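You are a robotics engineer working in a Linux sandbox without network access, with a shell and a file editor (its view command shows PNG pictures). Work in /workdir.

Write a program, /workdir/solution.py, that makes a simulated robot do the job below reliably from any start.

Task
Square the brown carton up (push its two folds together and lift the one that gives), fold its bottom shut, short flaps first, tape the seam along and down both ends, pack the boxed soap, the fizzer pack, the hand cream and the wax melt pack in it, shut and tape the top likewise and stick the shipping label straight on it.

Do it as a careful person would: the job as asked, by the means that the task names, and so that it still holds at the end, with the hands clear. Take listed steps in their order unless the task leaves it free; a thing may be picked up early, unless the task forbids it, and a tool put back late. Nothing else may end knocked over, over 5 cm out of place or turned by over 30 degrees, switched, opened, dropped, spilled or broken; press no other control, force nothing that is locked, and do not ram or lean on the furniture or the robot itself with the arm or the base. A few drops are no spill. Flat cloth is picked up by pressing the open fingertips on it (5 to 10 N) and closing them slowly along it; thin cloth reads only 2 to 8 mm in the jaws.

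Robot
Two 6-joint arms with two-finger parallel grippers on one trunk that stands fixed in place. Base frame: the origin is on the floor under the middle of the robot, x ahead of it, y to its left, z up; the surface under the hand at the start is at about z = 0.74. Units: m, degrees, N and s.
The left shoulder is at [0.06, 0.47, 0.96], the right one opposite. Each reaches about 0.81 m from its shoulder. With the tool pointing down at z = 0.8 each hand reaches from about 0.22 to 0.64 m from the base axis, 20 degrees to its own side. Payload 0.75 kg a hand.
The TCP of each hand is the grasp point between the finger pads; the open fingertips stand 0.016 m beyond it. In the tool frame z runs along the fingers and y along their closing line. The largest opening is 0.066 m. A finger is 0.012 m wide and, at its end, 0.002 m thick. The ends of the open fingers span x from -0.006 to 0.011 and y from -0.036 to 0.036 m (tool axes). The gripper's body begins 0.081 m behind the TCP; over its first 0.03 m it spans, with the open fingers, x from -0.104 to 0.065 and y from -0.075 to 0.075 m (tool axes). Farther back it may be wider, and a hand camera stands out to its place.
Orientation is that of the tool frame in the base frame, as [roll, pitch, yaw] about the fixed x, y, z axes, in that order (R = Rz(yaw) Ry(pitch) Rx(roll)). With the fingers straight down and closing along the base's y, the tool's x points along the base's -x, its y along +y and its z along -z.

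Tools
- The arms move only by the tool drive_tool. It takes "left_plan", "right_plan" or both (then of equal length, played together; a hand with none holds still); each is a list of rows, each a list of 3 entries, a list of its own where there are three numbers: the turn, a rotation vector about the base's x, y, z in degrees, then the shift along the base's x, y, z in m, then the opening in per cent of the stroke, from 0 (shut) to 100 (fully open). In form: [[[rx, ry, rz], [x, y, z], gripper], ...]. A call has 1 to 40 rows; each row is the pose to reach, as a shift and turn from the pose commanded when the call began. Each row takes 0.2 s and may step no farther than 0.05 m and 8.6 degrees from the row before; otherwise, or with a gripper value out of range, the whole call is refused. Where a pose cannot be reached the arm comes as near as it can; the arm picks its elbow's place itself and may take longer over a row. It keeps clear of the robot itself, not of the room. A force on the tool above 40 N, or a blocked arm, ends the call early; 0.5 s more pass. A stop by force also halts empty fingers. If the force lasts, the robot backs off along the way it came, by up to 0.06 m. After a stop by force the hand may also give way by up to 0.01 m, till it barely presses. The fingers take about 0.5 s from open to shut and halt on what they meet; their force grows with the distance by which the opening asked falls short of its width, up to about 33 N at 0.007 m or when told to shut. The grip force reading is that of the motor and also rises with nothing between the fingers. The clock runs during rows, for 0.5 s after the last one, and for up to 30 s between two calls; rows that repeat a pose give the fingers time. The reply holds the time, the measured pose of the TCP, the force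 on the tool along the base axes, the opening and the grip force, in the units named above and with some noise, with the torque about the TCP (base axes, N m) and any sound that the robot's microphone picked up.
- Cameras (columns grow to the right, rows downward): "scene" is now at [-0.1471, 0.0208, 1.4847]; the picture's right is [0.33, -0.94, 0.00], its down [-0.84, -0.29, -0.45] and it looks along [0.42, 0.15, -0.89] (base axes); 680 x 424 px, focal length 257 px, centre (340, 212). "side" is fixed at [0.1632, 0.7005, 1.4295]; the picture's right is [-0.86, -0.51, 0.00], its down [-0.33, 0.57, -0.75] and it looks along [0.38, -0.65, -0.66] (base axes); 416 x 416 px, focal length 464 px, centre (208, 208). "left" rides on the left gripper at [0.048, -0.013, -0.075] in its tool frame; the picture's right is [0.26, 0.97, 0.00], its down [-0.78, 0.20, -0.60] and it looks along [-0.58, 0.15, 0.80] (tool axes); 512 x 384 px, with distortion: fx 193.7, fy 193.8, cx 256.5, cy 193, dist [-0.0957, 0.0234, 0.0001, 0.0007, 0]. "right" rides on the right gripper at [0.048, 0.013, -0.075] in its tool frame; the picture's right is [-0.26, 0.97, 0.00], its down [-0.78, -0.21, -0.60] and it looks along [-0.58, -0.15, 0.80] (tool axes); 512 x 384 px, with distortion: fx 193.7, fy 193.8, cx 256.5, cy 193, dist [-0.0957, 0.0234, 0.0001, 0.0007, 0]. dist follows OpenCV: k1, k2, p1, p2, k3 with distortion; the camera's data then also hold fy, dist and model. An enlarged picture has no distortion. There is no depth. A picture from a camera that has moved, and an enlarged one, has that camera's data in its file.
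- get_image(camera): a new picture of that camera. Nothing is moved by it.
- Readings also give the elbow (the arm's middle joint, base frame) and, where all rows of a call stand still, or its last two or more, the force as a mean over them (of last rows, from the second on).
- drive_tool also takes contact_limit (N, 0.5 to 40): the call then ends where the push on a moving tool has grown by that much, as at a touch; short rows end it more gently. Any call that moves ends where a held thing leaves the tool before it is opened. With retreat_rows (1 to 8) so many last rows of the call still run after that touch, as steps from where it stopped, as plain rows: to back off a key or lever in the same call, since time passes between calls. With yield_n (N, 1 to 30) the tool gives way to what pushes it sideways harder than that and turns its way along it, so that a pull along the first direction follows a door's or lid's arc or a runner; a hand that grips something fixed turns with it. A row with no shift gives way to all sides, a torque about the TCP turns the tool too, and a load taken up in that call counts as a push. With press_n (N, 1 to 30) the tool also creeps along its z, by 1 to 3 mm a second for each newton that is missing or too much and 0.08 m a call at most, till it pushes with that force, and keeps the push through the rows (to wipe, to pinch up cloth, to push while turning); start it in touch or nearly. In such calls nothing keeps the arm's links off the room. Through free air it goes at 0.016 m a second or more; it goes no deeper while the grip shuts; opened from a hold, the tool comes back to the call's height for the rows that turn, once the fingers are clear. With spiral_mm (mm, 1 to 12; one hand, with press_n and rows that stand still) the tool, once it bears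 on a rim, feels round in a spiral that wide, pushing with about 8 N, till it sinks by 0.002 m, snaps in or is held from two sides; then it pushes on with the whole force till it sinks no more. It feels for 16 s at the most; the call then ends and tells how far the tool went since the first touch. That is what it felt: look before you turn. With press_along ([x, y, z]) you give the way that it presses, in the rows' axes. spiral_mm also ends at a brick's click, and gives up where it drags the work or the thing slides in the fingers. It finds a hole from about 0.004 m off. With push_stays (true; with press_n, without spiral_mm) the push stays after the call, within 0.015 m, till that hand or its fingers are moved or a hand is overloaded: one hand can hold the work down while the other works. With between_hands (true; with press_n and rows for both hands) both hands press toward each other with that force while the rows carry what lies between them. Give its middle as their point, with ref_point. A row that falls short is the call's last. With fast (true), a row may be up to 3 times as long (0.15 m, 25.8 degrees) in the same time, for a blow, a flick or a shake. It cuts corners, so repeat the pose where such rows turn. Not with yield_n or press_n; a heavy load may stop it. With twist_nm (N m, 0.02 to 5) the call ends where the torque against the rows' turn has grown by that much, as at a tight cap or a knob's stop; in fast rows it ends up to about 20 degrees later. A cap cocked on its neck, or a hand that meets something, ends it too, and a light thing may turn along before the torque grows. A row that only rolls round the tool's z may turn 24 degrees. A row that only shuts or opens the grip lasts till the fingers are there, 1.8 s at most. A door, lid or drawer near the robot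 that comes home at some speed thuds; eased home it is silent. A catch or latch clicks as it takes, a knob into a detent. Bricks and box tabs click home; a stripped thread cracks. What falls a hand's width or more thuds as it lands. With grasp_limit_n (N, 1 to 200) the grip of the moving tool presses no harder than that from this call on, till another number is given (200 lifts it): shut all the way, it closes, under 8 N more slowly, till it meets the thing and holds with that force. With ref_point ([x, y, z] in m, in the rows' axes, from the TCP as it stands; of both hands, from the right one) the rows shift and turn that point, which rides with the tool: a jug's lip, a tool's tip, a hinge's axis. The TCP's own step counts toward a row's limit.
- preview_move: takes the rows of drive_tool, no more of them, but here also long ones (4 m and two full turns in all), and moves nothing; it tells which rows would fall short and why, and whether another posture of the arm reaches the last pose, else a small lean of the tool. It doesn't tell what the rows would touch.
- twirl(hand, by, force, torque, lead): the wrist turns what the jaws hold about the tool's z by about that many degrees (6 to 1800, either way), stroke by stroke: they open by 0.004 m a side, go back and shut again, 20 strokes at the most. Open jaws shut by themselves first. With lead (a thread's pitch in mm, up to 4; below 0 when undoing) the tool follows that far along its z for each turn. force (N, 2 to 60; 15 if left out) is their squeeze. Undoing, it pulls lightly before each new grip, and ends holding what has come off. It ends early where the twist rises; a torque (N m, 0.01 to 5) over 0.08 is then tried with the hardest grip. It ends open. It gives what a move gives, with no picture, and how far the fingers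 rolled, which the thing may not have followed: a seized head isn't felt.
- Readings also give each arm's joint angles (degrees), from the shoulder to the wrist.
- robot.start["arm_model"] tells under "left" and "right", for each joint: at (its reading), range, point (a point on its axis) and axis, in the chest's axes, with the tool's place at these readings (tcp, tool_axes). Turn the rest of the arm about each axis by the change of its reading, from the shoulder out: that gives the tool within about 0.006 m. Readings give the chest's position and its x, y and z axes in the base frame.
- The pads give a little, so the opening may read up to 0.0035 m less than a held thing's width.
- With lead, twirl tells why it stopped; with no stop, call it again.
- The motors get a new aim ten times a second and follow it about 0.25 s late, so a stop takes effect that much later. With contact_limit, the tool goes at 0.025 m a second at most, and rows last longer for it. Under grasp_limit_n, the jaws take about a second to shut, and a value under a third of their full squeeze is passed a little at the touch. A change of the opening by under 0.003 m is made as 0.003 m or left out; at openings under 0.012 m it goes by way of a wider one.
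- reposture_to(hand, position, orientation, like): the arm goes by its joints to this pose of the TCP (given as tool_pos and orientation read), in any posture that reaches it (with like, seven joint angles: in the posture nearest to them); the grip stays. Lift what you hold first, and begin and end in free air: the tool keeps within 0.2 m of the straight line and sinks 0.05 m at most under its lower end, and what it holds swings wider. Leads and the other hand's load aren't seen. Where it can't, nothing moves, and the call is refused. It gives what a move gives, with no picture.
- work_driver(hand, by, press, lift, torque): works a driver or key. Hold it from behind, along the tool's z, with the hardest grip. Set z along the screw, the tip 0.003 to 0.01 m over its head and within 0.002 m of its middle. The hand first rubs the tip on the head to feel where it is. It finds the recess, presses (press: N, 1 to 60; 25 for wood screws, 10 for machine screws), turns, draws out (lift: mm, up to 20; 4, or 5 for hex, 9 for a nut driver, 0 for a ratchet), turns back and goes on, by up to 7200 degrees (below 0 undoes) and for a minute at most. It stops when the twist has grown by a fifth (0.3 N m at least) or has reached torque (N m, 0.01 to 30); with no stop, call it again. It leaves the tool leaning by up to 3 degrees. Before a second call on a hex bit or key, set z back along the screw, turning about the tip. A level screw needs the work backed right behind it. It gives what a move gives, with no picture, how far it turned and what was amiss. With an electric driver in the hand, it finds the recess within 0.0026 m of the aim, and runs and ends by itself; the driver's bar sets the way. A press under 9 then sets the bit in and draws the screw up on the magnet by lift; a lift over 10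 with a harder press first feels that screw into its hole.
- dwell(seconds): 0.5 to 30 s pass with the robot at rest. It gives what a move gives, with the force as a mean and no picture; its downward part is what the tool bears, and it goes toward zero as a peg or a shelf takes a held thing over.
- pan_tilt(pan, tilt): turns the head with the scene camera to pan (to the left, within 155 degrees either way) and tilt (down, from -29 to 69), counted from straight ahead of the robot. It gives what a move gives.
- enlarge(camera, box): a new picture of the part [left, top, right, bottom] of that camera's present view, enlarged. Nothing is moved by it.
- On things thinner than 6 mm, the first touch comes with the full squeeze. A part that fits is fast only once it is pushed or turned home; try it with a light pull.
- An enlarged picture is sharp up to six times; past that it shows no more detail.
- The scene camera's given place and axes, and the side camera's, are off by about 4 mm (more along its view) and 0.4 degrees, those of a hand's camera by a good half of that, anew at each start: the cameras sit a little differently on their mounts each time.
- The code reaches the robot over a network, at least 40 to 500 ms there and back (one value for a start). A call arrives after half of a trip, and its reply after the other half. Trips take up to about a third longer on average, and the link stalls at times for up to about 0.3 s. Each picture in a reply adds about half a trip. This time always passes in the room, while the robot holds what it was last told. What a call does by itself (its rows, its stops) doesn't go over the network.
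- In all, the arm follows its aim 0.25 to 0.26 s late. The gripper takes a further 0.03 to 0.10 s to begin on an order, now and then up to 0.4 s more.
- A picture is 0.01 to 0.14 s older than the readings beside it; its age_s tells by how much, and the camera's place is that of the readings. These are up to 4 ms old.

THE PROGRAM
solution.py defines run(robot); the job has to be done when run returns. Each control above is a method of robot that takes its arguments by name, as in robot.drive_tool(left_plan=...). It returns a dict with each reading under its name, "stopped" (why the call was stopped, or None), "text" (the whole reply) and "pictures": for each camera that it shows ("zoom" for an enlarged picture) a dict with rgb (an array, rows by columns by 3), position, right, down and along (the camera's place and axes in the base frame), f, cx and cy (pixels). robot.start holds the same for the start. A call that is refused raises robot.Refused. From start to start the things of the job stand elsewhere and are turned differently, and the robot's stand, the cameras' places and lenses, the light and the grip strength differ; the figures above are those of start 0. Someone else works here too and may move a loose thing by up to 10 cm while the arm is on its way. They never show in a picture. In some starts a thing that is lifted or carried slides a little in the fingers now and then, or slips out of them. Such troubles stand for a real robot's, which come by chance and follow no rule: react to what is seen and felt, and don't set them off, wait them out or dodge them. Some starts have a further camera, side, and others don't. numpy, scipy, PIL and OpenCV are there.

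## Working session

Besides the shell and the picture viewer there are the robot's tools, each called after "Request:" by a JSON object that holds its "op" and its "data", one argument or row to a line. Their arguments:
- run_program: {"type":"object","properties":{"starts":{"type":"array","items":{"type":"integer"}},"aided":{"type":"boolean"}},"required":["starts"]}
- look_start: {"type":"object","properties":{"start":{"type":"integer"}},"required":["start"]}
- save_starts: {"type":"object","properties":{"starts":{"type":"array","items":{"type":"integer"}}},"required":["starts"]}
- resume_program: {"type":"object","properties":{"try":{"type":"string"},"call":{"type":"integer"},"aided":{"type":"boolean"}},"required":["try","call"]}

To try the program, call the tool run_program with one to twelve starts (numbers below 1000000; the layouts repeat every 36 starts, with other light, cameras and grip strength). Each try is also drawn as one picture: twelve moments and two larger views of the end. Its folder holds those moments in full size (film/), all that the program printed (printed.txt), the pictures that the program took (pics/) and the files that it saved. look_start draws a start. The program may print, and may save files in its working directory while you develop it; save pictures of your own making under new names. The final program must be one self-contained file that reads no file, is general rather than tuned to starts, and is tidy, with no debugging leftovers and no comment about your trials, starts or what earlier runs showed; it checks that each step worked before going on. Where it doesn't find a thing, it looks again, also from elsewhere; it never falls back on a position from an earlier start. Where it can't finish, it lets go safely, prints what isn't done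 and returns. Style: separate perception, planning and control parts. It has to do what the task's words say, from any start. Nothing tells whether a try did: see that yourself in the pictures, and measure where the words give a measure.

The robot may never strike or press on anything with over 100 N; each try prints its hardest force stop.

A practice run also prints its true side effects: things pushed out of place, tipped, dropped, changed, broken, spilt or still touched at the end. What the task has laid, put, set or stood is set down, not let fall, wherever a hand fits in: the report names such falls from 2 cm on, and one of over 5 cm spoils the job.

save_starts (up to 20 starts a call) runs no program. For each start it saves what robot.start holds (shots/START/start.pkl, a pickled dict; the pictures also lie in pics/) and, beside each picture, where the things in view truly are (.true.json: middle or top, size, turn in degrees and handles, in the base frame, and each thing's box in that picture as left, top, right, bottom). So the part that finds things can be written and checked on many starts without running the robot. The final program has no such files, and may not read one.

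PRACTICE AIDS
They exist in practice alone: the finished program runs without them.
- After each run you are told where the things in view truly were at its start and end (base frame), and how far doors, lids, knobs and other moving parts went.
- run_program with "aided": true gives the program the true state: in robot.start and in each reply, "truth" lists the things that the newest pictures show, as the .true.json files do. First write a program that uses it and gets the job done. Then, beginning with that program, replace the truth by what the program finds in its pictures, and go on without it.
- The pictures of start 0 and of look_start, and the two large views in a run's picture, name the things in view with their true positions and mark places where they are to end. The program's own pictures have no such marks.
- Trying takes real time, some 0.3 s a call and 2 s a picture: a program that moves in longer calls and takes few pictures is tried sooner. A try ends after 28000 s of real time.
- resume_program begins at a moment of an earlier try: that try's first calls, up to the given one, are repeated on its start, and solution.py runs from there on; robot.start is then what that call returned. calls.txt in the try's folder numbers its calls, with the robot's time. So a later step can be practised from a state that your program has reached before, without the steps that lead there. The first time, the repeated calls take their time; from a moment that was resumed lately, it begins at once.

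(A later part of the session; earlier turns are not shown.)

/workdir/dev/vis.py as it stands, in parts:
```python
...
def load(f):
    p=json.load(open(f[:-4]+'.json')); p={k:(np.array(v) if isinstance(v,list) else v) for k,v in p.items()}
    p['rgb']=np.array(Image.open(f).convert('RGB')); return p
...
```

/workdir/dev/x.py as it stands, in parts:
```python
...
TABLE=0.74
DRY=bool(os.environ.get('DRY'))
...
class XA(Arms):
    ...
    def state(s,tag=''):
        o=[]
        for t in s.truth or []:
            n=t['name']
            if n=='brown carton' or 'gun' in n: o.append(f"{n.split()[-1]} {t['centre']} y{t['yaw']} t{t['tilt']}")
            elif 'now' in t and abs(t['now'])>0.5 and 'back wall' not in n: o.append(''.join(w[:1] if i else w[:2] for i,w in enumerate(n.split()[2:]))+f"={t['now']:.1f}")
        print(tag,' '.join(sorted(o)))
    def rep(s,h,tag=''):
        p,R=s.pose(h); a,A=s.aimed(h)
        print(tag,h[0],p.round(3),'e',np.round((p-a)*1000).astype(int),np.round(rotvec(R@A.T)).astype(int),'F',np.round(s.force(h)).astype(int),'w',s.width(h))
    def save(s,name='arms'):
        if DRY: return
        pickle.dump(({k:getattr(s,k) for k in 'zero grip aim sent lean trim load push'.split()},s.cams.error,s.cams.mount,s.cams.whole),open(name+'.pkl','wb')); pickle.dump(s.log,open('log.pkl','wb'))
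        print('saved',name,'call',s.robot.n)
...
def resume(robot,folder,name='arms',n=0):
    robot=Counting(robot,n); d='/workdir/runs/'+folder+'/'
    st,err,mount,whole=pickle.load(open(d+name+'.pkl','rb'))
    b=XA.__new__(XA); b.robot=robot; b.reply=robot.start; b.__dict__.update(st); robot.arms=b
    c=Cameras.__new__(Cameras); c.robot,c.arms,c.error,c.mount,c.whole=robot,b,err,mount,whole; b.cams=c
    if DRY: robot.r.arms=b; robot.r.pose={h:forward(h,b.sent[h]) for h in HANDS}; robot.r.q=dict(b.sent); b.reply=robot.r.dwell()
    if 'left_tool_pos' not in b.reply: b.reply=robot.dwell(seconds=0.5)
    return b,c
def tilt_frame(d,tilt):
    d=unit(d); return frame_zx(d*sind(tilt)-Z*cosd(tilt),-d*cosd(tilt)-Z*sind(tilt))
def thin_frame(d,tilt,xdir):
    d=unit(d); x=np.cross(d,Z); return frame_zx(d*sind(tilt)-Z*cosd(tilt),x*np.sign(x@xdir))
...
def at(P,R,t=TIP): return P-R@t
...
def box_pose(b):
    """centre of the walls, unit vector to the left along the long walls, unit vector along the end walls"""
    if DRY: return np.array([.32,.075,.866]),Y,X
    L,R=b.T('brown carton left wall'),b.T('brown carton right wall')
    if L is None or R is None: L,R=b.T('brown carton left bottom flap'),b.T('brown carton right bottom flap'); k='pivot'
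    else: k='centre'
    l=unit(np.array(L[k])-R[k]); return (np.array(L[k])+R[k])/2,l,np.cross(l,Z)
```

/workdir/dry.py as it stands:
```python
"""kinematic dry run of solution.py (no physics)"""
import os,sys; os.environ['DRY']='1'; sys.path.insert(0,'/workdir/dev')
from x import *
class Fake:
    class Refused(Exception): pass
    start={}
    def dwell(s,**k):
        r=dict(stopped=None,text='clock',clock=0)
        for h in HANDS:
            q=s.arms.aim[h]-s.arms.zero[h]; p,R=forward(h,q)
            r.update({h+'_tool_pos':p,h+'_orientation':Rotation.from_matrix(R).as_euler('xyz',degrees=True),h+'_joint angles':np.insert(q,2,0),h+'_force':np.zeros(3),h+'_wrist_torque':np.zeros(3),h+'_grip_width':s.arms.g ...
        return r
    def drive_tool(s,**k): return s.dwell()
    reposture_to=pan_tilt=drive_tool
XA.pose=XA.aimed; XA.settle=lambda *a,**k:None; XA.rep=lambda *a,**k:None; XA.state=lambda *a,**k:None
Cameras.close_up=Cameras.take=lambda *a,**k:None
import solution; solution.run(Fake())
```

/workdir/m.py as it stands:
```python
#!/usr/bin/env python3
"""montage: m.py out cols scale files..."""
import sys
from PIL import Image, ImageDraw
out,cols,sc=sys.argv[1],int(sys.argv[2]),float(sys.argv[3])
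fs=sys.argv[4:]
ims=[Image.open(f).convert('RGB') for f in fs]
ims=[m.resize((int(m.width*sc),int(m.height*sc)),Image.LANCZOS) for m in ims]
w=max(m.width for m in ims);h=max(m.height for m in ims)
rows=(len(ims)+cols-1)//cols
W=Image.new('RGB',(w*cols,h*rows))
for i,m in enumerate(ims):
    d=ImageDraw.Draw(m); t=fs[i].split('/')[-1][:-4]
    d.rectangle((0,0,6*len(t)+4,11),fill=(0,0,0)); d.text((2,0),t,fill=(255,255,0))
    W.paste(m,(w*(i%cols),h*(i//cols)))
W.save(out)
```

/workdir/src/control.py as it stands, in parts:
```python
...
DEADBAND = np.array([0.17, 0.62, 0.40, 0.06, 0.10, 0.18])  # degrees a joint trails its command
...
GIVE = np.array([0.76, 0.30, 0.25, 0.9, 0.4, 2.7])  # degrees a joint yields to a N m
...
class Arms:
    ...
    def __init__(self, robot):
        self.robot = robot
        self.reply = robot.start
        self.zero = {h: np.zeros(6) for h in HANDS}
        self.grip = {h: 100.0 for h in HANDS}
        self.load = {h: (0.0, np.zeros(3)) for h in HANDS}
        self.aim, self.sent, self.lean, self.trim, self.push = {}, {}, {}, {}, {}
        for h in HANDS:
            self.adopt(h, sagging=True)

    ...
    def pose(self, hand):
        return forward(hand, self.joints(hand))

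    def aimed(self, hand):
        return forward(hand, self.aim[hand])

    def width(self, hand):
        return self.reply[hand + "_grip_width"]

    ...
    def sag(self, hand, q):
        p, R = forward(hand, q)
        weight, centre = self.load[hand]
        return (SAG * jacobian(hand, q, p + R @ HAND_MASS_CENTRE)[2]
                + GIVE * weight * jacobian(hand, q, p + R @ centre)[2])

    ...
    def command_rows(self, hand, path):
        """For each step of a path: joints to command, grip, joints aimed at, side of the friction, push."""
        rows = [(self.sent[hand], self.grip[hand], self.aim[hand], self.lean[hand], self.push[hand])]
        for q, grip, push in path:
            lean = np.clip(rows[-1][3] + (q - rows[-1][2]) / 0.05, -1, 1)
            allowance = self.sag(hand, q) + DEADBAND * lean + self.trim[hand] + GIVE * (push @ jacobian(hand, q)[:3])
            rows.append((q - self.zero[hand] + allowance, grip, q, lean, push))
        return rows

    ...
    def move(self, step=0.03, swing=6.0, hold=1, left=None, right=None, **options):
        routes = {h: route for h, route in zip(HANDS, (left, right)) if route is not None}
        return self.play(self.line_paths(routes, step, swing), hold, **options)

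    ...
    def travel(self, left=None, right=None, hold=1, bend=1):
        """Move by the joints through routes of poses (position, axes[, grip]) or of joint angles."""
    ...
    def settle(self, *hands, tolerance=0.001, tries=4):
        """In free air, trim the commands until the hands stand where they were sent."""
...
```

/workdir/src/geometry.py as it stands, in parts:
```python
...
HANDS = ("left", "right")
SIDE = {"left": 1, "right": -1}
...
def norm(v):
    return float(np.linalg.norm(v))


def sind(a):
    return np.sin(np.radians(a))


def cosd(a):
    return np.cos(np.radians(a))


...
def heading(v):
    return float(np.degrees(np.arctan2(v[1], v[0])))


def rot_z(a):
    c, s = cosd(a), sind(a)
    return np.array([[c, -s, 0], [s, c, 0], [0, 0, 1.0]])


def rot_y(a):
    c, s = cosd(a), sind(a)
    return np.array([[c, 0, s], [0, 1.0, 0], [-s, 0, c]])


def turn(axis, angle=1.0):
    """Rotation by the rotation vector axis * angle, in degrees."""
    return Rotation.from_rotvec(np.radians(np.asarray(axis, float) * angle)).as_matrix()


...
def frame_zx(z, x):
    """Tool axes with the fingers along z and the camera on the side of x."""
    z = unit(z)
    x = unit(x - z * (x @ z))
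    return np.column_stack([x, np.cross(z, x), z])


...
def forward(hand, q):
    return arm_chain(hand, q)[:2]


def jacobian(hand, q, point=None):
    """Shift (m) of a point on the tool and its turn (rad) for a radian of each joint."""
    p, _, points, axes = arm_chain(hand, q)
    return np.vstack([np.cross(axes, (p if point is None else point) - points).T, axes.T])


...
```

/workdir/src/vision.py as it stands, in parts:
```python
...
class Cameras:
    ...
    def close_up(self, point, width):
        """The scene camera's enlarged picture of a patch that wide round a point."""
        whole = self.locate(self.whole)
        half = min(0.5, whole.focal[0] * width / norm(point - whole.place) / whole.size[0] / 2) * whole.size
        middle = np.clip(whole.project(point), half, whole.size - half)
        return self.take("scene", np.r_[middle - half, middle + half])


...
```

Request:
{"op": "resume_program", "data": {
  "try": "048_start2",
  "call": 136,
  "aided": true
}}

```text
start 2: the program ran to its end; ended at 335 s after 35 calls; force stops 0; side effects: none; picture: runs/049_start2/film.png
truly, at the start (base frame, m): brown carton middle [0.343, 0.183, 0.742], turned -87.0 degrees; boxed soap middle [0.705, 0.406, 0.763], turned 171.0 degrees; brown carton inside top [0.298, 0.18, 0.818], turned -87.0 degrees; fizzer pack middle [0.603, 0.423, 0.767], turned 171.0 degrees; hand cream middle [0.69, 0.325, 0.764], turned 171.0 degrees; wax melt pack middle [0.587, 0.344, 0.761], turned 171.0 degrees; shipping label middle [0.366, -0.224, 0.815], turned -88.0 degrees; pink rosette middle [0.488, 0.524, 0.786], turned -90.0 degrees; brown carton back bottom flap middle [0.262, 0.028, 0.751], turned to 0.0 degrees (shut 90.0, open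 0.0); brown carton back wall middle [0.351, 0.033, 0.751], turned to 178.0 degrees (shut 90.0, open 0.0); hat box price card middle [0.562, 0.52, 0.783], turned -90.0 degrees; brown carton back top flap middle [0.44, 0.038, 0.751], turned to 0.0 degrees (shut 90.0, open 0.0); brown carton front bottom flap middle [0.254, 0.178, 0.742], turned to 0.0 degrees (shut 90.0, open 0.0); brown carton left bottom flap middle [0.256, 0.213, 0.748], turned to 0.0 degrees (shut 90.0, open 0.0); greeting card pick middle [0.628, 0.522, 0.805], turned -90.0 degrees; brown carton left wall middle [0.341, 0.218, 0.748], turned to 2.0 degrees (shut 90.0, open 0.0)
truly, at the end (base frame, m): brown carton middle [0.224, 0.094, 0.866], turned -92.0 degrees; boxed soap middle [0.705, 0.406, 0.763], turned 171.0 degrees; brown carton inside top [0.3, 0.092, 0.911], turned -92.0 degrees; fizzer pack middle [0.603, 0.423, 0.767], turned 171.0 degrees; hand cream middle [0.69, 0.325, 0.764], turned 171.0 degrees; wax melt pack middle [0.587, 0.344, 0.761], turned 171.0 degrees; shipping label middle [0.366, -0.224, 0.815], turned -88.0 degrees; brown carton back bottom flap middle [0.349, 0.084, 0.943], turned to 47.4 degrees (shut 90.0, open 0.0); brown carton front bottom flap middle [0.252, 0.093, 0.943], turned to 47.4 degrees (shut 90.0, open 0.0); brown carton right bottom flap middle [0.3, 0.014, 0.906], turned to 101.6 degrees (shut 90.0, open 0.0); brown carton left bottom flap middle [0.301, 0.163, 0.906], turned to 101.3 degrees (shut 90.0, open 0.0); brown carton back wall middle [0.377, 0.083, 0.866], turned to 92.6 degrees (shut 90.0, open 0.0); brown carton right wall middle [0.297, -0.023, 0.866], turned to 87.4 degrees (shut 90.0, open 0.0); brown carton left wall middle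 [0.304, 0.2, 0.866], turned to 87.4 degrees (shut 90.0, open 0.0); brown carton back top flap middle [0.377, 0.083, 0.778], turned to 0.3 degrees (shut 90.0, open 0.0); brown carton front top flap middle [0.225, 0.094, 0.778], turned to 1.3 degrees (shut 90.0, open 0.0)
truly, parts that move: brown carton back bottom flap turns from 90 (shut) to 0 (open) degrees: 0 at the start, -1.5 to 90.6 on the way, 47.4 at the end; brown carton back wall turns from 90 (shut) to 0 (open) degrees: 178 at the start, 92.6 to 178 on the way, 92.6 at the end; brown carton back top flap turns from 90 (shut) to 0 (open) degrees: 0 at the start, -0.1 to 0.3 on the way, 0.3 at the end; brown carton front bottom flap turns from 90 (shut) to 0 (open) degrees: 0 at the start, -1.5 to 90.6 on the way, 47.4 at the end; brown carton left bottom flap turns from 90 (shut) to 0 (open) degrees: 0 at the start, 0 to 162.8 on the way, 101.3 at the end; brown carton left wall turns from 90 (shut) to 0 (open) degrees: 2 at the start, 2 to 87.4 on the way, 87.4 at the end; brown carton right bottom flap turns from 90 (shut) to 0 (open) degrees: -0 at the start, -0 to 160 on the way, 101.6 at the end; brown carton right wall turns from 90 (shut) to 0 (open) degrees: 83.9 at the start, 83.9 to 87.4 on the way, 87.4 at the end
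145 babf=-1.5 carton [0.237, 0.09, 0.866] y-91.0 t90 frbf=-1.5 lebf=146.3 lew=87.4 ribf=148.0 riw=87.4
    left 140 r 42 [-1.6  0.5  2.8]    right 143 r 41 [-1.3 -0.4  2. ]
back babf=-1.5 carton [0.236, 0.09, 0.866] y-92.0 t90 frbf=-1.5 lebf=93.9 lew=87.4 ribf=94.6 riw=87.4
145 babf=-1.5 carton [0.237, 0.09, 0.866] y-92.0 t90 frbf=-1.5 lebf=148.9 lew=87.3 ribf=148.1 riw=87.3
    left 142 r 41 [-2.6  2.   1.3]    right 143 r 42 [-3.3 -1.5  1.7]
back babf=-1.5 carton [0.236, 0.09, 0.866] y-92.0 t90 frbf=-1.5 lebf=97.1 lew=87.4 ribf=98.2 riw=87.4
160 babf=-1.5 carton [0.235, 0.09, 0.866] y-92.0 t90 frbf=-1.5 lebf=158.4 lew=86.8 ribf=155.0 riw=86.8
    left 150 r 41 [-2.2 -1.4  3. ]    right 151 r 42 [-1.1  1.4  1.2]
back babf=-1.5 carton [0.234, 0.09, 0.866] y-93.0 t90 frbf=-1.5 lebf=102.0 lew=87.4 ribf=102.1 riw=87.4
170 babf=-1.5 carton [0.233, 0.089, 0.866] y-93.0 t90 frbf=-1.5 lebf=162.8 lew=87.3 ribf=160.0 riw=87.3
    left 153 r 41 [-2.2 -3.8  4.5]    right 159 r 42 [-0.9  1.7  0. ]
back babf=-1.5 carton [0.231, 0.09, 0.866] y-93.0 t90 frbf=-1.5 lebf=103.0 lew=87.4 ribf=103.1 riw=87.4
free babf=-1.5 carton [0.231, 0.09, 0.866] y-93.0 t90 frbf=-1.5 lebf=103.0 lew=87.4 ribf=103.1 riw=87.4
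saved short call 156
30 babf=20.2 carton [0.223, 0.094, 0.866] y-92.0 t90 frbf=21.3 frtf=1.7 lebf=102.9 lew=87.4 ribf=102.4 riw=87.4
 l [0.376 0.092 0.981] e [12  6  1] [ 0 -1  2] F [13 -3  4] w 0.0
 r [0.239 0.083 0.983] e [-12   5   3] [1 0 1] F [-7 -5  4] w 0.0
60 babf=58.1 carton [0.223, 0.094, 0.866] y-92.0 t90 frbf=59.1 frtf=1.7 lebf=102.9 lew=87.4 ribf=102.4 riw=87.4
 l [0.35  0.093 0.963] e [8 5 1] [0 0 1] F [ 7 -1  6] w 0.0
 r [0.268 0.081 0.962] e [-6  4  1] [0 0 0] F [-5 -1  4] w 0.0
90 babf=90.6 carton [0.223, 0.094, 0.866] y-92.0 t90 frbf=90.6 frtf=1.6 lebf=102.8 lew=87.4 ribf=102.4 riw=87.4
 l [0.34  0.093 0.938] e [9 4 3] [ 0 -1  1] F [5 0 7] w 0.0
 r [0.279 0.08  0.936] e [-6  4  1] [0 0 0] F [-4 -2  6] w 0.0
saved held call 168
back babf=47.4 carton [0.224, 0.094, 0.866] y-92.0 t90 frbf=47.4 frtf=1.3 lebf=101.3 lew=87.4 ribf=101.6 riw=87.4
saved arms call 171
```

```bash
cd /workdir
cat runs/024_start2/solution.py | head -50; ls runs/02[0-5]*/pics/*.png | tr '\n' ' ' | sed 's/runs\///g;s/_start2\/pics//g' | cut -c1-1500; ls pics
```

```text
import sys
sys.path.insert(0,'/workdir/dev')
from x import *
def run(robot):
    b=XA(robot); b.restore('/workdir/runs/021_start2/held.pkl')
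    g=np.array([0.594,-0.013,0.769]); G=rot_z(-77)
    P=g+G@[-0.045,-0.0175,0.0]; R=tilt_frame(G[:,0],35)
    Rg=G.T@R; pg=G.T@(P-g); ROL=np.array([0.141,-0.051,0])
    com=Rg.T@(np.array([0.02,-0.005,-0.003])-pg)
    def jr(tag):
        q=b.aim['left']; p,R=forward('left',q); print(tag,'qerr',(b.joints('left')-q).round(2),'lev',jacobian('left',q,p+R@com)[2].round(3),'lean',b.lean['left'].round())
    def U(phi): return np.column_stack([-cosd(phi)*Y-sind(phi)*Z,-sind(phi)*Y+cosd(phi)*Z,-X])
    def hand(rol,G2): return rol+G2@(pg-ROL),G2@Rg
    jr('held'); b.load['left']=(5.2,com)
    b.move(left=[(P+np.array([-0.08,0.06,0.16]),R)],step=0.01); b.rep('left'); b.state(); jr(1)
    b.move(left=[hand(np.array([0.37,0.03,0.83]),U(55))],step=0.01,swing=4); b.rep('left'); b.state(); jr(2)
    r0=np.array([0.37,0.0,0.80])
    b.move(left=[hand(r0,U(55))],step=0.01,swing=4)
    RV=tilt_frame(unit([0.5,1,0]),45)
    H=np.array([0.30,-0.06,0.748])
    b.travel(right=[(at(H+0.05*Z,RV),RV,0)]); b.move(right=[(at(H-0.003*Z,RV),RV)],step=0.01); b.rep('right'); b.state()
    b.save('ready.pkl'); print('calls',b.reply['clock'])
    for y,z,phi in((0,0.772,55),(0,0.764,55),(0.03,0.764,55),(0.12,0.764,55),(0.13,0.80,55),(0.15,0.84,55)):
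        r=np.array([0.37,y,z]); ok=b.move(left=[hand(r,U(phi))],step=0.006); b.rep('left'); b.state((y,z)); b.shot(r,45)
        if not ok: break
    b.save()
020/045_scene.png 020/046_side.png 020/053_scene.png 021/000_left.png 021/000_right.png 021/000_scene.png 021/000_side.png 021/005_scene.png 021/006_zoom.png 021/007_left.png 021/012_zoom.png 021/013_left.png 021/018_zoom.png 021/019_side.png 021/020_left.png 022/014_left.png 023/015_left.png 023/028_scene.png 023/029_zoom.png 023/030_right.png 024/015_left.png 024/024_scene.png 024/025_zoom.png 024/027_zoom.png 024/029_zoom.png 024/032_zoom.png 024/034_zoom.png 024/036_zoom.png 025/027_scene.png 025/028_zoom.png 025/030_zoom.png 025/033_zoom.png 025/035_zoom.png 025/041_zoom.png 
```

```bash
cd /workdir; python3 m.py /tmp/m.png 2 1.0 runs/021_start2/pics/006_zoom.png runs/025_start2/pics/030_zoom.png
```

```text
(no output)
```

View /tmp/m.png

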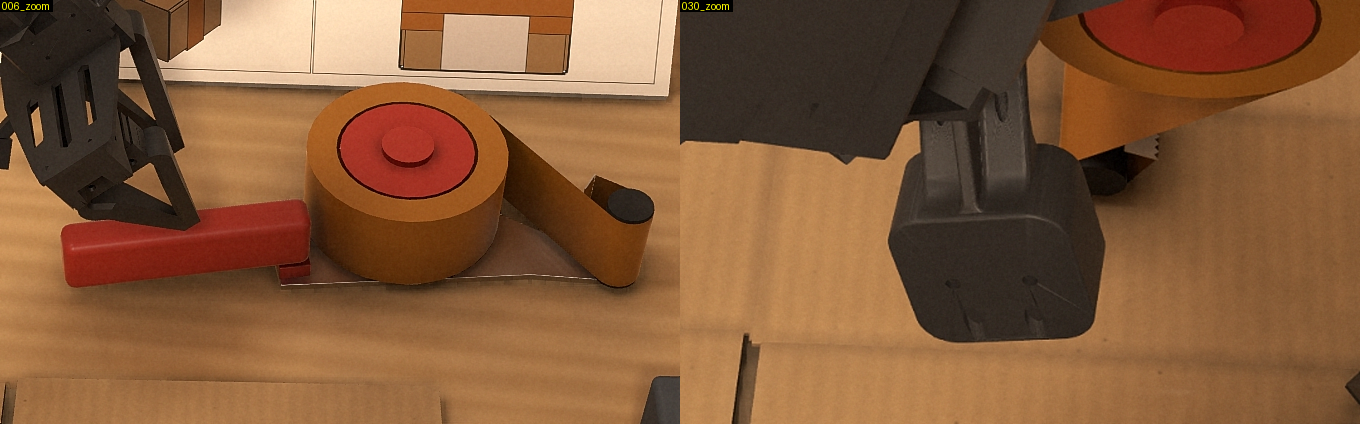

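```bash
cd /workdir
cat dev/lay.py | head -30; python3 - <<'E'
import pickle
L=pickle.load(open('/workdir/dev/layouts.pkl','rb'))
print(type(L))
for k,v in (L.items() if isinstance(L,dict) else enumerate(L)):
    f=lambda n:(('%.2f %.2f %4.0f'%(*v[n]['centre'][:2],v[n]['yaw'])) if n in v else '      -       ')
    print(k,'|',' | '.join(f(n) for n in('brown carton','red tape gun','shipping label','label feeder','boxed soap')))
E
```

```text
import json,glob,cv2,numpy as np
from vis import *
L={}
for s in range(23):
    d={}
    for f in glob.glob(f'../shots/{s}/pics/*.true.json')+glob.glob(f'../runs/006_start{s}/pics/*.true.json'):
        t=json.load(open(f)); t=t if isinstance(t,list) else t.get('things',t)
        for x in t:
            if 'size' in x and 'centre' in x: d[x['name']]=x
    red=[]
    for c in('scene','side','left','right'):
        try: p=load(f'../shots/{s}/pics/000_{c}.png')
        except: continue
        im=p['rgb'].astype(float); m=(im[...,0]>2.6*im[...,1])&(im[...,0]>2.6*im[...,2])&(im[...,0]>80)
        v,u=np.nonzero(m)
        if len(u) and c in('scene','side'):
            P=onplane(p,np.c_[u,v]+.5,0.785); red.append(P[(P[:,0]>.4)&(P[:,0]<.8)&(abs(P[:,1])<.3)])
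    L[s]=(d,np.vstack(red) if red else np.zeros((0,3)))
import pickle; pickle.dump(L,open('/workdir/dev/layouts.pkl','wb'))
S=300;W=np.full((4*215,6*290,3),255,np.uint8)
for s,(d,red) in L.items():
    o=np.array([(s%6)*290+165,(s//6)*215+258]); px=lambda P:(o+np.c_[-P[:,1],-P[:,0]]*S).astype(np.int32)
    for n,x in d.items():
        c=np.array(x['centre'][:2]);a=np.radians(x['yaw']);R=np.array([[np.cos(a),-np.sin(a)],[np.sin(a),np.cos(a)]]);h=np.array(x['size'][:2])/2
        if c[1]>0.58 or c[0]>0.85: continue
        q=np.array([[-1,-1],[1,-1],[1,1],[-1,1]])*h
        if n=='brown carton': q=np.array([[-.11,-.125],[.26,-.125],[.26,.125],[-.11,.125]])
        col=(0,100,180) if n=='brown carton' else (0,0,255) if 'gun' in n else (0,160,0) if n in('boxed soap','fizzer pack','hand cream','wax melt pack') else (200,0,0) if 'label' in n else (150,150,150)
        cv2.polylines(W,[px(c+q@R.T)],True,col,1)
    for u,v in px(red): W[v,u]=(0,0,255)
<class 'dict'>Traceback (most recent call last):
  File "<stdin>", line 6, in <module>
  File "<stdin>", line 6, in <genexpr>
  File "<stdin>", line 5, in <lambda>
ValueError: The truth value of an array with more than one element is ambiguous. Use a.any() or a.all()
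```

```bash
cd /workdir; python3 - <<'E'
import pickle,numpy as np
L=pickle.load(open('/workdir/dev/layouts.pkl','rb'))
for k,(v,red) in L.items():
    f=lambda n:(('%.2f %.2f %4.0f'%(*v[n]['centre'][:2],v[n]['yaw'])) if n in v else '      -       ')
    P=[v[n]['centre'][:2] for n in('boxed soap','fizzer pack','hand cream','wax melt pack') if n in v]
    print(k,'|',' | '.join(f(n) for n in('brown carton','red tape gun','shipping label')),'|',np.mean(P,0).round(2),len(P),v.get('boxed soap',{}).get('yaw'),'| red',np.median(red,0)[:2].round(2) if len(red) else '')
E
```

```text
0 | 0.36 0.08  -95 |       -        | 0.32 -0.26 -100 | [0.52 0.3 ] 4 -94.0 | red [0.67 0.07]
1 | 0.42 0.12 -104 |       -        | 0.32 -0.21  -94 | [0.49 0.36] 4 -163.0 | red [0.65 0.09]
2 | 0.34 0.18  -87 |       -        | 0.37 -0.22  -88 | [0.65 0.37] 4 171.0 | red [ 0.63 -0.03]
3 | 0.35 0.01  -90 |       -        | 0.33 -0.33  -90 | [0.61 0.26] 4 77.0 | red [ 0.58 -0.18]
4 | 0.33 0.10  -79 |       -        | 0.34 -0.27  -95 | [0.56 0.27] 4 70.0 | red [ 0.59 -0.11]
5 | 0.35 0.01  -90 |       -        | 0.33 -0.33  -90 | [0.52 0.25] 4 9.0 | red [ 0.56 -0.06]
6 | 0.40 0.12  -90 |       -        | 0.38 -0.23  -90 | [0.49 0.34] 4 -7.0 | red [ 0.63 -0.08]
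7 | 0.26 0.18  -69 |       -        | 0.36 -0.17  -85 | [0.51 0.38] 4 104.0 | red [ 0.53 -0.07]
8 | 0.40 0.17  -90 |       -        | 0.38 -0.17  -90 | [0.65 0.26] 4 -177.0 | red [ 0.63 -0.01]
9 | 0.42 0.23  -79 |       -        | 0.42 -0.16  -83 | [0.71 0.32] 4 -98.0 | red [0.67 0.05]
10 | 0.40 0.03  -85 |       -        | 0.40 -0.33  -77 | [0.62 0.23] 4 7.0 | red [ 0.65 -0.11]
11 | 0.41 0.08  -84 |       -        | 0.36 -0.27 -103 | [0.62 0.22] 4 121.0 | red [ 0.62 -0.1 ]
12 |       -        |       -        | 0.34 -0.29  -92 | [0.55 0.3 ] 4 -2.0 | red [ 0.65 -0.13]
13 | 0.34 0.18  -85 |       -        | 0.41 -0.16 -103 | [0.55 0.41] 4 -15.0 | red [0.59 0.01]
14 | 0.35 0.01  -90 |       -        | 0.33 -0.33  -90 | [0.59 0.24] 4 73.0 | red [ 0.59 -0.19]
15 |       -        |       -        | 0.33 -0.33  -90 | [0.6  0.23] 4 -95.0 | red [ 0.58 -0.17]
16 |       -        |       -        | 0.33 -0.33  -90 | [0.56 0.27] 4 -17.0 | red [ 0.58 -0.18]
17 | 0.35 0.14  -77 |       -        | 0.44 -0.27  -92 | [0.55 0.29] 4 -92.0 | red [ 0.61 -0.04]
18 | 0.35 0.07  -90 |       -        | 0.33 -0.28  -90 | [0.62 0.2 ] 4 80.0 | red [ 0.58 -0.13]
19 | 0.31 0.01  -74 |       -        | 0.36 -0.33  -82 | [0.43 0.27] 4 168.0 | red [ 0.56 -0.11]
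20 | 0.34 0.04  -80 |       -        | 0.36 -0.31  -99 | [0.56 0.23] 4 -161.0 | red [ 0.55 -0.03]
21 | 0.34 0.20  -76 |       -        | 0.35 -0.19  -90 | [0.61 0.37] 4 -13.0 | red [0.61 0.01]
22 | 0.30 -0.01  -82 |       -        | 0.33 -0.33  -90 | [0.45 0.25] 4 -31.0 | red [ 0.54 -0.18]
```

```bash
cd /workdir; python3 - <<'E'
s=open('src/control.py').read()
s=s.replace("""        self.aim, self.sent,""","""        self.point = {h: np.zeros(3) for h in HANDS}  # where the hand pushes, in tool axes
        self.aim, self.sent,""")
s=s.replace("""            allowance = self.sag(hand, q) + DEADBAND * lean + self.trim[hand] + GIVE * (push @ jacobian(hand, q)[:3])
""","""            p, R = forward(hand, q)
            give = GIVE * (push @ jacobian(hand, q, p + R @ self.point[hand])[:3])
            allowance = self.sag(hand, q) + DEADBAND * lean + self.trim[hand] + give
""")
open('src/control.py','w').write(s)
s=open('dev/x.py').read()
s=s.replace("load push'.split()","load push point'.split()").replace("b.__dict__.update(st);","b.point={h:np.zeros(3) for h in HANDS}; b.__dict__.update(st);")
s=s.replace("if DRY: return np.array([.32,.075,.866]),Y,X","if DRY: l=rot_z(45)@X; return np.array([.335,.06,.866]),l,np.cross(l,Z)")
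open('dev/x.py','w').write(s)
E
cat > dev/st.py <<'E'
from x import *
T=np.array([.0025,0,.016])
def go(b,rows,**k): return b.move(**{h:[r[h] for r in rows] for h in rows[0]},**k)
def look(b,tag,M,w=.55): b.cams.close_up(M,w); b.state(tag)
def roll_up(b,M0,l0,M1,l1,h='right'):
    g0,g1=heading(l0)-90,heading(l1)-90; s=SIDE[h]
    def row(phi,ph,clear,back=0,g=0,psi=25):
        f=phi/90; G=rot_z(np.interp(phi,[35,85],[g0,g1]))
        M=M0+(M1-M0)*np.clip((phi-20)/70,0,1)+.015*sind(2*phi)*X; M[2]=TABLE+clear+.127*sind(phi)+.0785*cosd(phi)
        H=M+G@rot_y(phi)@np.array([-.0505,0,.0765]); A=G@rot_y(ph); z=A@rot_z(-s*psi)@X
        return (H+A@np.array([-.0635,0,0])-back*z,frame_zx(z,s*G@Y),g)
    r=row(0,12,-.006,.045,100); b.travel(**{h:[(r[0]+.06*Z+.12*s*Y,r[1],100)]})
    b.move(**{h:[(r[0]+.06*Z,r[1]),r]}); b.settle(h)
    b.move(**{h:[row(0,12,-.006,0,100)]},step=.01); b.move(**{h:[row(0,12,-.006,0,0)]},hold=4); print('w',b.width(h))
    b.move(**{h:[row(f,max(f,12),min(.018,f/800)) for f in range(5,91,5)]})
    b.move(**{h:[row(90,90,.003)]},step=.004); b.rep(h)
    b.move(**{h:[row(90,90,.003,0,50)]},hold=3); b.move(**{h:[row(90,90,0,.06,50)]})
def short_flaps(b,M,l,RIM=.913,wait=10):
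    w=np.cross(l,Z)
    def push(a,r=None,off=0,F=0):
        o={}; r=r or np.interp(a,[40,110],[.055,.042])
        for h in HANDS:
            d=-SIDE[h]*l; u=sind(a)*d+cosd(a)*Z; n=-cosd(a)*d+sind(a)*Z
            R=turn(l,-np.interp(a,[0,90],[5,12]))@thin_frame(d,np.interp(a,[0,90,120,140,155,170],[27,22,18,9,1,-7]),-w)
            o[h]=(at(np.r_[M[:2],RIM]+.022*w-.112*d+r*u+(.003+off)*n,R,T),R,0,-F*n)
        return o
    r=push(0,.11,.04); b.travel(left=[r['left']],right=[r['right']])
    go(b,[push(0,off=.015)]); b.settle(*HANDS)
    go(b,[push(t,F=np.interp(t,[0,40],[1,4])) for t in range(0,146,5)],step=.006,hold=2)
    b.reply=b.robot.dwell(seconds=wait); look(b,'over',M)
    go(b,[push(t) for t in range(140,74,-10)]+[push(75,off=.06),push(20,.12,.06)],step=.01); look(b,'short',M)
def long_flaps(b,M,l,RIM=.917,wait=10):
    w=np.cross(l,Z)
    def push(a,r=.055,off=0,F=0):
        o={}
        for h in HANDS:
            d=SIDE[h]*w; u=sind(a)*d+cosd(a)*Z; n=-cosd(a)*d+sind(a)*Z
            R=turn(np.cross(-Z,d),np.interp(a,[0,90],[25,8]))@tilt_frame(-SIDE[h]*l,35)
            o[h]=(at(np.r_[M[:2],RIM]-.0765*d+r*u+(.003+off)*n,R,T),R,0,-F*n)
        return o
    r=push(0,.11,.03); b.travel(left=[r['left']],right=[r['right']])
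    go(b,[push(0,off=.015)]); b.settle(*HANDS)
    F=lambda t:np.interp(t,[0,30],[1,6])
    go(b,[push(t,F=F(t)) for t in range(0,41,5)],step=.005); look(b,'40',M)
    if norm(b.pose('left')[0]-b.aimed('left')[0])>.02: raise SystemExit
    go(b,[push(t,F=F(t)) for t in range(45,91,5)],step=.005); b.reply=b.robot.dwell(seconds=wait); look(b,'90',M)
    go(b,[push(t) for t in range(85,29,-10)]+[push(30,.1,.04)],step=.008); look(b,'long',M)
E
cat > solution.py <<'E'
import sys; sys.path.insert(0,'/workdir/dev')
from st import *
def run(robot):
    b,c=resume(robot,'039_start2','arms',107)
    M=np.array([.335,.06,.866]); l=rot_z(45)@X
    p,R=b.aimed('left'); p2,R2=b.aimed('right'); b.move(left=[(p+.17*Z,R)],right=[(p2+.04*Z-.15*Y,R2)])
    roll_up(b,np.array([.324,.075,0]),rot_z(-1)@Y,M,l); look(b,'up',M); b.save('inverted')
    p2,R2=b.aimed('right'); b.move(right=[(p2+.02*Z-.12*Y,R2)])
    M,l,w=box_pose(b); print(M,heading(l))
    short_flaps(b,M,l); b.save('short')
    M,l,w=box_pose(b); print(M,heading(l))
    long_flaps(b,M,l); print(box_pose(b)); b.save()
E
python3 dry.py | tail
```

```text
w 0.066
[0.335 0.06  0.866] 45.0
[0.335 0.06  0.866] 45.0
(array([0.335, 0.06 , 0.866]), array([0.7071, 0.7071, 0.    ]), array([ 0.7071, -0.7071,  0.    ]))
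```

```bash
cd /workdir; ls; ls src dev; cat solution.py; cat dev/st.py; cat dev/x.py
```

```text
dev
dry.py
m.py
pics
runs
shots
solution.py
src
start0
dev:
__pycache__
an1.py
an2.py
an3.py
an4.py
an5.py
an6.py
cloud.py
give.py
lay.py
layouts.pkl
lib.py
lib0.py
ov.py
pick_views.py
st.py
vis.py
x.py

src:
__pycache__
control.py
geometry.py
survey.py
vision.py
import sys; sys.path.insert(0,'/workdir/dev')
from st import *
def run(robot):
    b,c=resume(robot,'039_start2','arms',107)
    M=np.array([.335,.06,.866]); l=rot_z(45)@X
    p,R=b.aimed('left'); p2,R2=b.aimed('right'); b.move(left=[(p+.17*Z,R)],right=[(p2+.04*Z-.15*Y,R2)])
    roll_up(b,np.array([.324,.075,0]),rot_z(-1)@Y,M,l); look(b,'up',M); b.save('inverted')
    p2,R2=b.aimed('right'); b.move(right=[(p2+.02*Z-.12*Y,R2)])
    M,l,w=box_pose(b); print(M,heading(l))
    short_flaps(b,M,l); b.save('short')
    M,l,w=box_pose(b); print(M,heading(l))
    long_flaps(b,M,l); print(box_pose(b)); b.save()
from x import *
T=np.array([.0025,0,.016])
def go(b,rows,**k): return b.move(**{h:[r[h] for r in rows] for h in rows[0]},**k)
def look(b,tag,M,w=.55): b.cams.close_up(M,w); b.state(tag)
def roll_up(b,M0,l0,M1,l1,h='right'):
    g0,g1=heading(l0)-90,heading(l1)-90; s=SIDE[h]
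    def row(phi,ph,clear,back=0,g=0,psi=25):
        f=phi/90; G=rot_z(np.interp(phi,[35,85],[g0,g1]))
        M=M0+(M1-M0)*np.clip((phi-20)/70,0,1)+.015*sind(2*phi)*X; M[2]=TABLE+clear+.127*sind(phi)+.0785*cosd(phi)
        H=M+G@rot_y(phi)@np.array([-.0505,0,.0765]); A=G@rot_y(ph); z=A@rot_z(-s*psi)@X
        return (H+A@np.array([-.0635,0,0])-back*z,frame_zx(z,s*G@Y),g)
    r=row(0,12,-.006,.045,100); b.travel(**{h:[(r[0]+.06*Z+.12*s*Y,r[1],100)]})
    b.move(**{h:[(r[0]+.06*Z,r[1]),r]}); b.settle(h)
    b.move(**{h:[row(0,12,-.006,0,100)]},step=.01); b.move(**{h:[row(0,12,-.006,0,0)]},hold=4); print('w',b.width(h))
    b.move(**{h:[row(f,max(f,12),min(.018,f/800)) for f in range(5,91,5)]})
    b.move(**{h:[row(90,90,.003)]},step=.004); b.rep(h)
    b.move(**{h:[row(90,90,.003,0,50)]},hold=3); b.move(**{h:[row(90,90,0,.06,50)]})
def short_flaps(b,M,l,RIM=.913,wait=10):
    w=np.cross(l,Z)
    def push(a,r=None,off=0,F=0):
        o={}; r=r or np.interp(a,[40,110],[.055,.042])
        for h in HANDS:
            d=-SIDE[h]*l; u=sind(a)*d+cosd(a)*Z; n=-cosd(a)*d+sind(a)*Z
            R=turn(l,-np.interp(a,[0,90],[5,12]))@thin_frame(d,np.interp(a,[0,90,120,140,155,170],[27,22,18,9,1,-7]),-w)
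            o[h]=(at(np.r_[M[:2],RIM]+.022*w-.112*d+r*u+(.003+off)*n,R,T),R,0,-F*n)
        return o
    r=push(0,.11,.04); b.travel(left=[r['left']],right=[r['right']])
    go(b,[push(0,off=.015)]); b.settle(*HANDS)
    go(b,[push(t,F=np.interp(t,[0,40],[1,4])) for t in range(0,146,5)],step=.006,hold=2)
    b.reply=b.robot.dwell(seconds=wait); look(b,'over',M)
    go(b,[push(t) for t in range(140,74,-10)]+[push(75,off=.06),push(20,.12,.06)],step=.01); look(b,'short',M)
def long_flaps(b,M,l,RIM=.917,wait=10):
    w=np.cross(l,Z)
    def push(a,r=.055,off=0,F=0):
        o={}
        for h in HANDS:
            d=SIDE[h]*w; u=sind(a)*d+cosd(a)*Z; n=-cosd(a)*d+sind(a)*Z
            R=turn(np.cross(-Z,d),np.interp(a,[0,90],[25,8]))@tilt_frame(-SIDE[h]*l,35)
            o[h]=(at(np.r_[M[:2],RIM]-.0765*d+r*u+(.003+off)*n,R,T),R,0,-F*n)
        return o
    r=push(0,.11,.03); b.travel(left=[r['left']],right=[r['right']])
    go(b,[push(0,off=.015)]); b.settle(*HANDS)
    F=lambda t:np.interp(t,[0,30],[1,6])
    go(b,[push(t,F=F(t)) for t in range(0,41,5)],step=.005); look(b,'40',M)
    if norm(b.pose('left')[0]-b.aimed('left')[0])>.02: raise SystemExit
    go(b,[push(t,F=F(t)) for t in range(45,91,5)],step=.005); b.reply=b.robot.dwell(seconds=wait); look(b,'90',M)
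    go(b,[push(t) for t in range(85,29,-10)]+[push(30,.1,.04)],step=.008); look(b,'long',M)
import sys,os,pickle,copy
sys.path.insert(0,'/workdir/src'); sys.path.insert(0,'/workdir/dev')
from survey import *
np.set_printoptions(precision=4, suppress=True, linewidth=200)
TABLE=0.74
DRY=bool(os.environ.get('DRY'))
HULL=np.array([[x,y,z] for x in(-.024,.017) for y in(-.077,.077) for z in(-.072,-.1)]+[[.065,y,z] for y in(-.02,.02) for z in(-.07,-.1)]+[[-.105,y,z] for y in(-.028,.028) for z in(-.095,-.14)]+[[x,y,-.2] for x in(-.03,.03) for y in(-.03,.03)])
def hull(p,R): return p+HULL@R.T
class XA(Arms):
    truth=None; log=[]
    def play(s,paths,hold=1,**kw):
        for h,p in paths.items():
            Q=np.array([s.aim[h]]+[r[0] for r in p]); m=min(joint_margin(q) for q in Q); j=np.abs(np.diff(Q,axis=0)).max(); sg=np.abs(Q[:,4]).min()
            if m<2 or j>35 or sg<8:
                print(f'  WARN {h} margin {m:.0f} jump {j:.0f} sing {sg:.0f} q {Q[-1].round()}')
                if (m<0 or j>90) and not DRY: raise SystemExit
            if DRY:
                low=min(hull(*forward(h,q))[:,2].min() for q in Q)
                if low<TABLE-.002: print(f'  LOW {h} {low:.3f}')
        ok=super().play(paths,hold,**kw); r=s.reply; s.truth=r.get('truth')
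        if ok: s.log+=[(h,s.sent[h].copy(),s.read_joints(h),s.force(h),np.array(r[h+'_wrist_torque'])) for h in paths]
        odd=[l[:110] for l in r['text'].split('\n') if not l.startswith(('clock','left_','right_','chest','head','left joints','right joints','stops so far'))]
        if odd: print('  TEXT',odd)
        return ok
    def T(s,name): return dict(now=90,centre=[.32,.1,.742],yaw=-90,tilt=0) if DRY else next((t for t in s.truth or [] if t['name']==name),None)
    def state(s,tag=''):
        o=[]
        for t in s.truth or []:
            n=t['name']
            if n=='brown carton' or 'gun' in n: o.append(f"{n.split()[-1]} {t['centre']} y{t['yaw']} t{t['tilt']}")
            elif 'now' in t and abs(t['now'])>0.5 and 'back wall' not in n: o.append(''.join(w[:1] if i else w[:2] for i,w in enumerate(n.split()[2:]))+f"={t['now']:.1f}")
        print(tag,' '.join(sorted(o)))
    def rep(s,h,tag=''):
        p,R=s.pose(h); a,A=s.aimed(h)
        print(tag,h[0],p.round(3),'e',np.round((p-a)*1000).astype(int),np.round(rotvec(R@A.T)).astype(int),'F',np.round(s.force(h)).astype(int),'w',s.width(h))
    def save(s,name='arms'):
        if DRY: return
        pickle.dump(({k:getattr(s,k) for k in 'zero grip aim sent lean trim load push point'.split()},s.cams.error,s.cams.mount,s.cams.whole),open(name+'.pkl','wb')); pickle.dump(s.log,open('log.pkl','wb'))
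        print('saved',name,'call',s.robot.n)
class Counting:
    def __init__(s,robot,n=0): s.r=robot; s.n=n; s.start=robot.start; s.Refused=robot.Refused; s.truth=None
    def __getattr__(s,k):
        def f(**kw):
            s.n+=1; r=getattr(s.r,k)(**kw)
            if r.get('truth') is not None and hasattr(s,'arms') and 'arms' in s.__dict__: s.arms.truth=r['truth']
            return r
        return f
def resume(robot,folder,name='arms',n=0):
    robot=Counting(robot,n); d='/workdir/runs/'+folder+'/'
    st,err,mount,whole=pickle.load(open(d+name+'.pkl','rb'))
    b=XA.__new__(XA); b.robot=robot; b.reply=robot.start; b.point={h:np.zeros(3) for h in HANDS}; b.__dict__.update(st); robot.arms=b
    c=Cameras.__new__(Cameras); c.robot,c.arms,c.error,c.mount,c.whole=robot,b,err,mount,whole; b.cams=c
    if DRY: robot.r.arms=b; robot.r.pose={h:forward(h,b.sent[h]) for h in HANDS}; robot.r.q=dict(b.sent); b.reply=robot.r.dwell()
    if 'left_tool_pos' not in b.reply: b.reply=robot.dwell(seconds=0.5)
    return b,c
def tilt_frame(d,tilt):
    d=unit(d); return frame_zx(d*sind(tilt)-Z*cosd(tilt),-d*cosd(tilt)-Z*sind(tilt))
def thin_frame(d,tilt,xdir):
    d=unit(d); x=np.cross(d,Z); return frame_zx(d*sind(tilt)-Z*cosd(tilt),x*np.sign(x@xdir))
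TIP=np.array([0.0015,0,0.017])
def at(P,R,t=TIP): return P-R@t
def flat_pose(b):
    t=b.T('brown carton'); return np.r_[t['centre'][:2],TABLE],rot_z(t['yaw'])@X
def box_pose(b):
    """centre of the walls, unit vector to the left along the long walls, unit vector along the end walls"""
    if DRY: l=rot_z(45)@X; return np.array([.335,.06,.866]),l,np.cross(l,Z)
    L,R=b.T('brown carton left wall'),b.T('brown carton right wall')
    if L is None or R is None: L,R=b.T('brown carton left bottom flap'),b.T('brown carton right bottom flap'); k='pivot'
    else: k='centre'
    l=unit(np.array(L[k])-R[k]); return (np.array(L[k])+R[k])/2,l,np.cross(l,Z)
```

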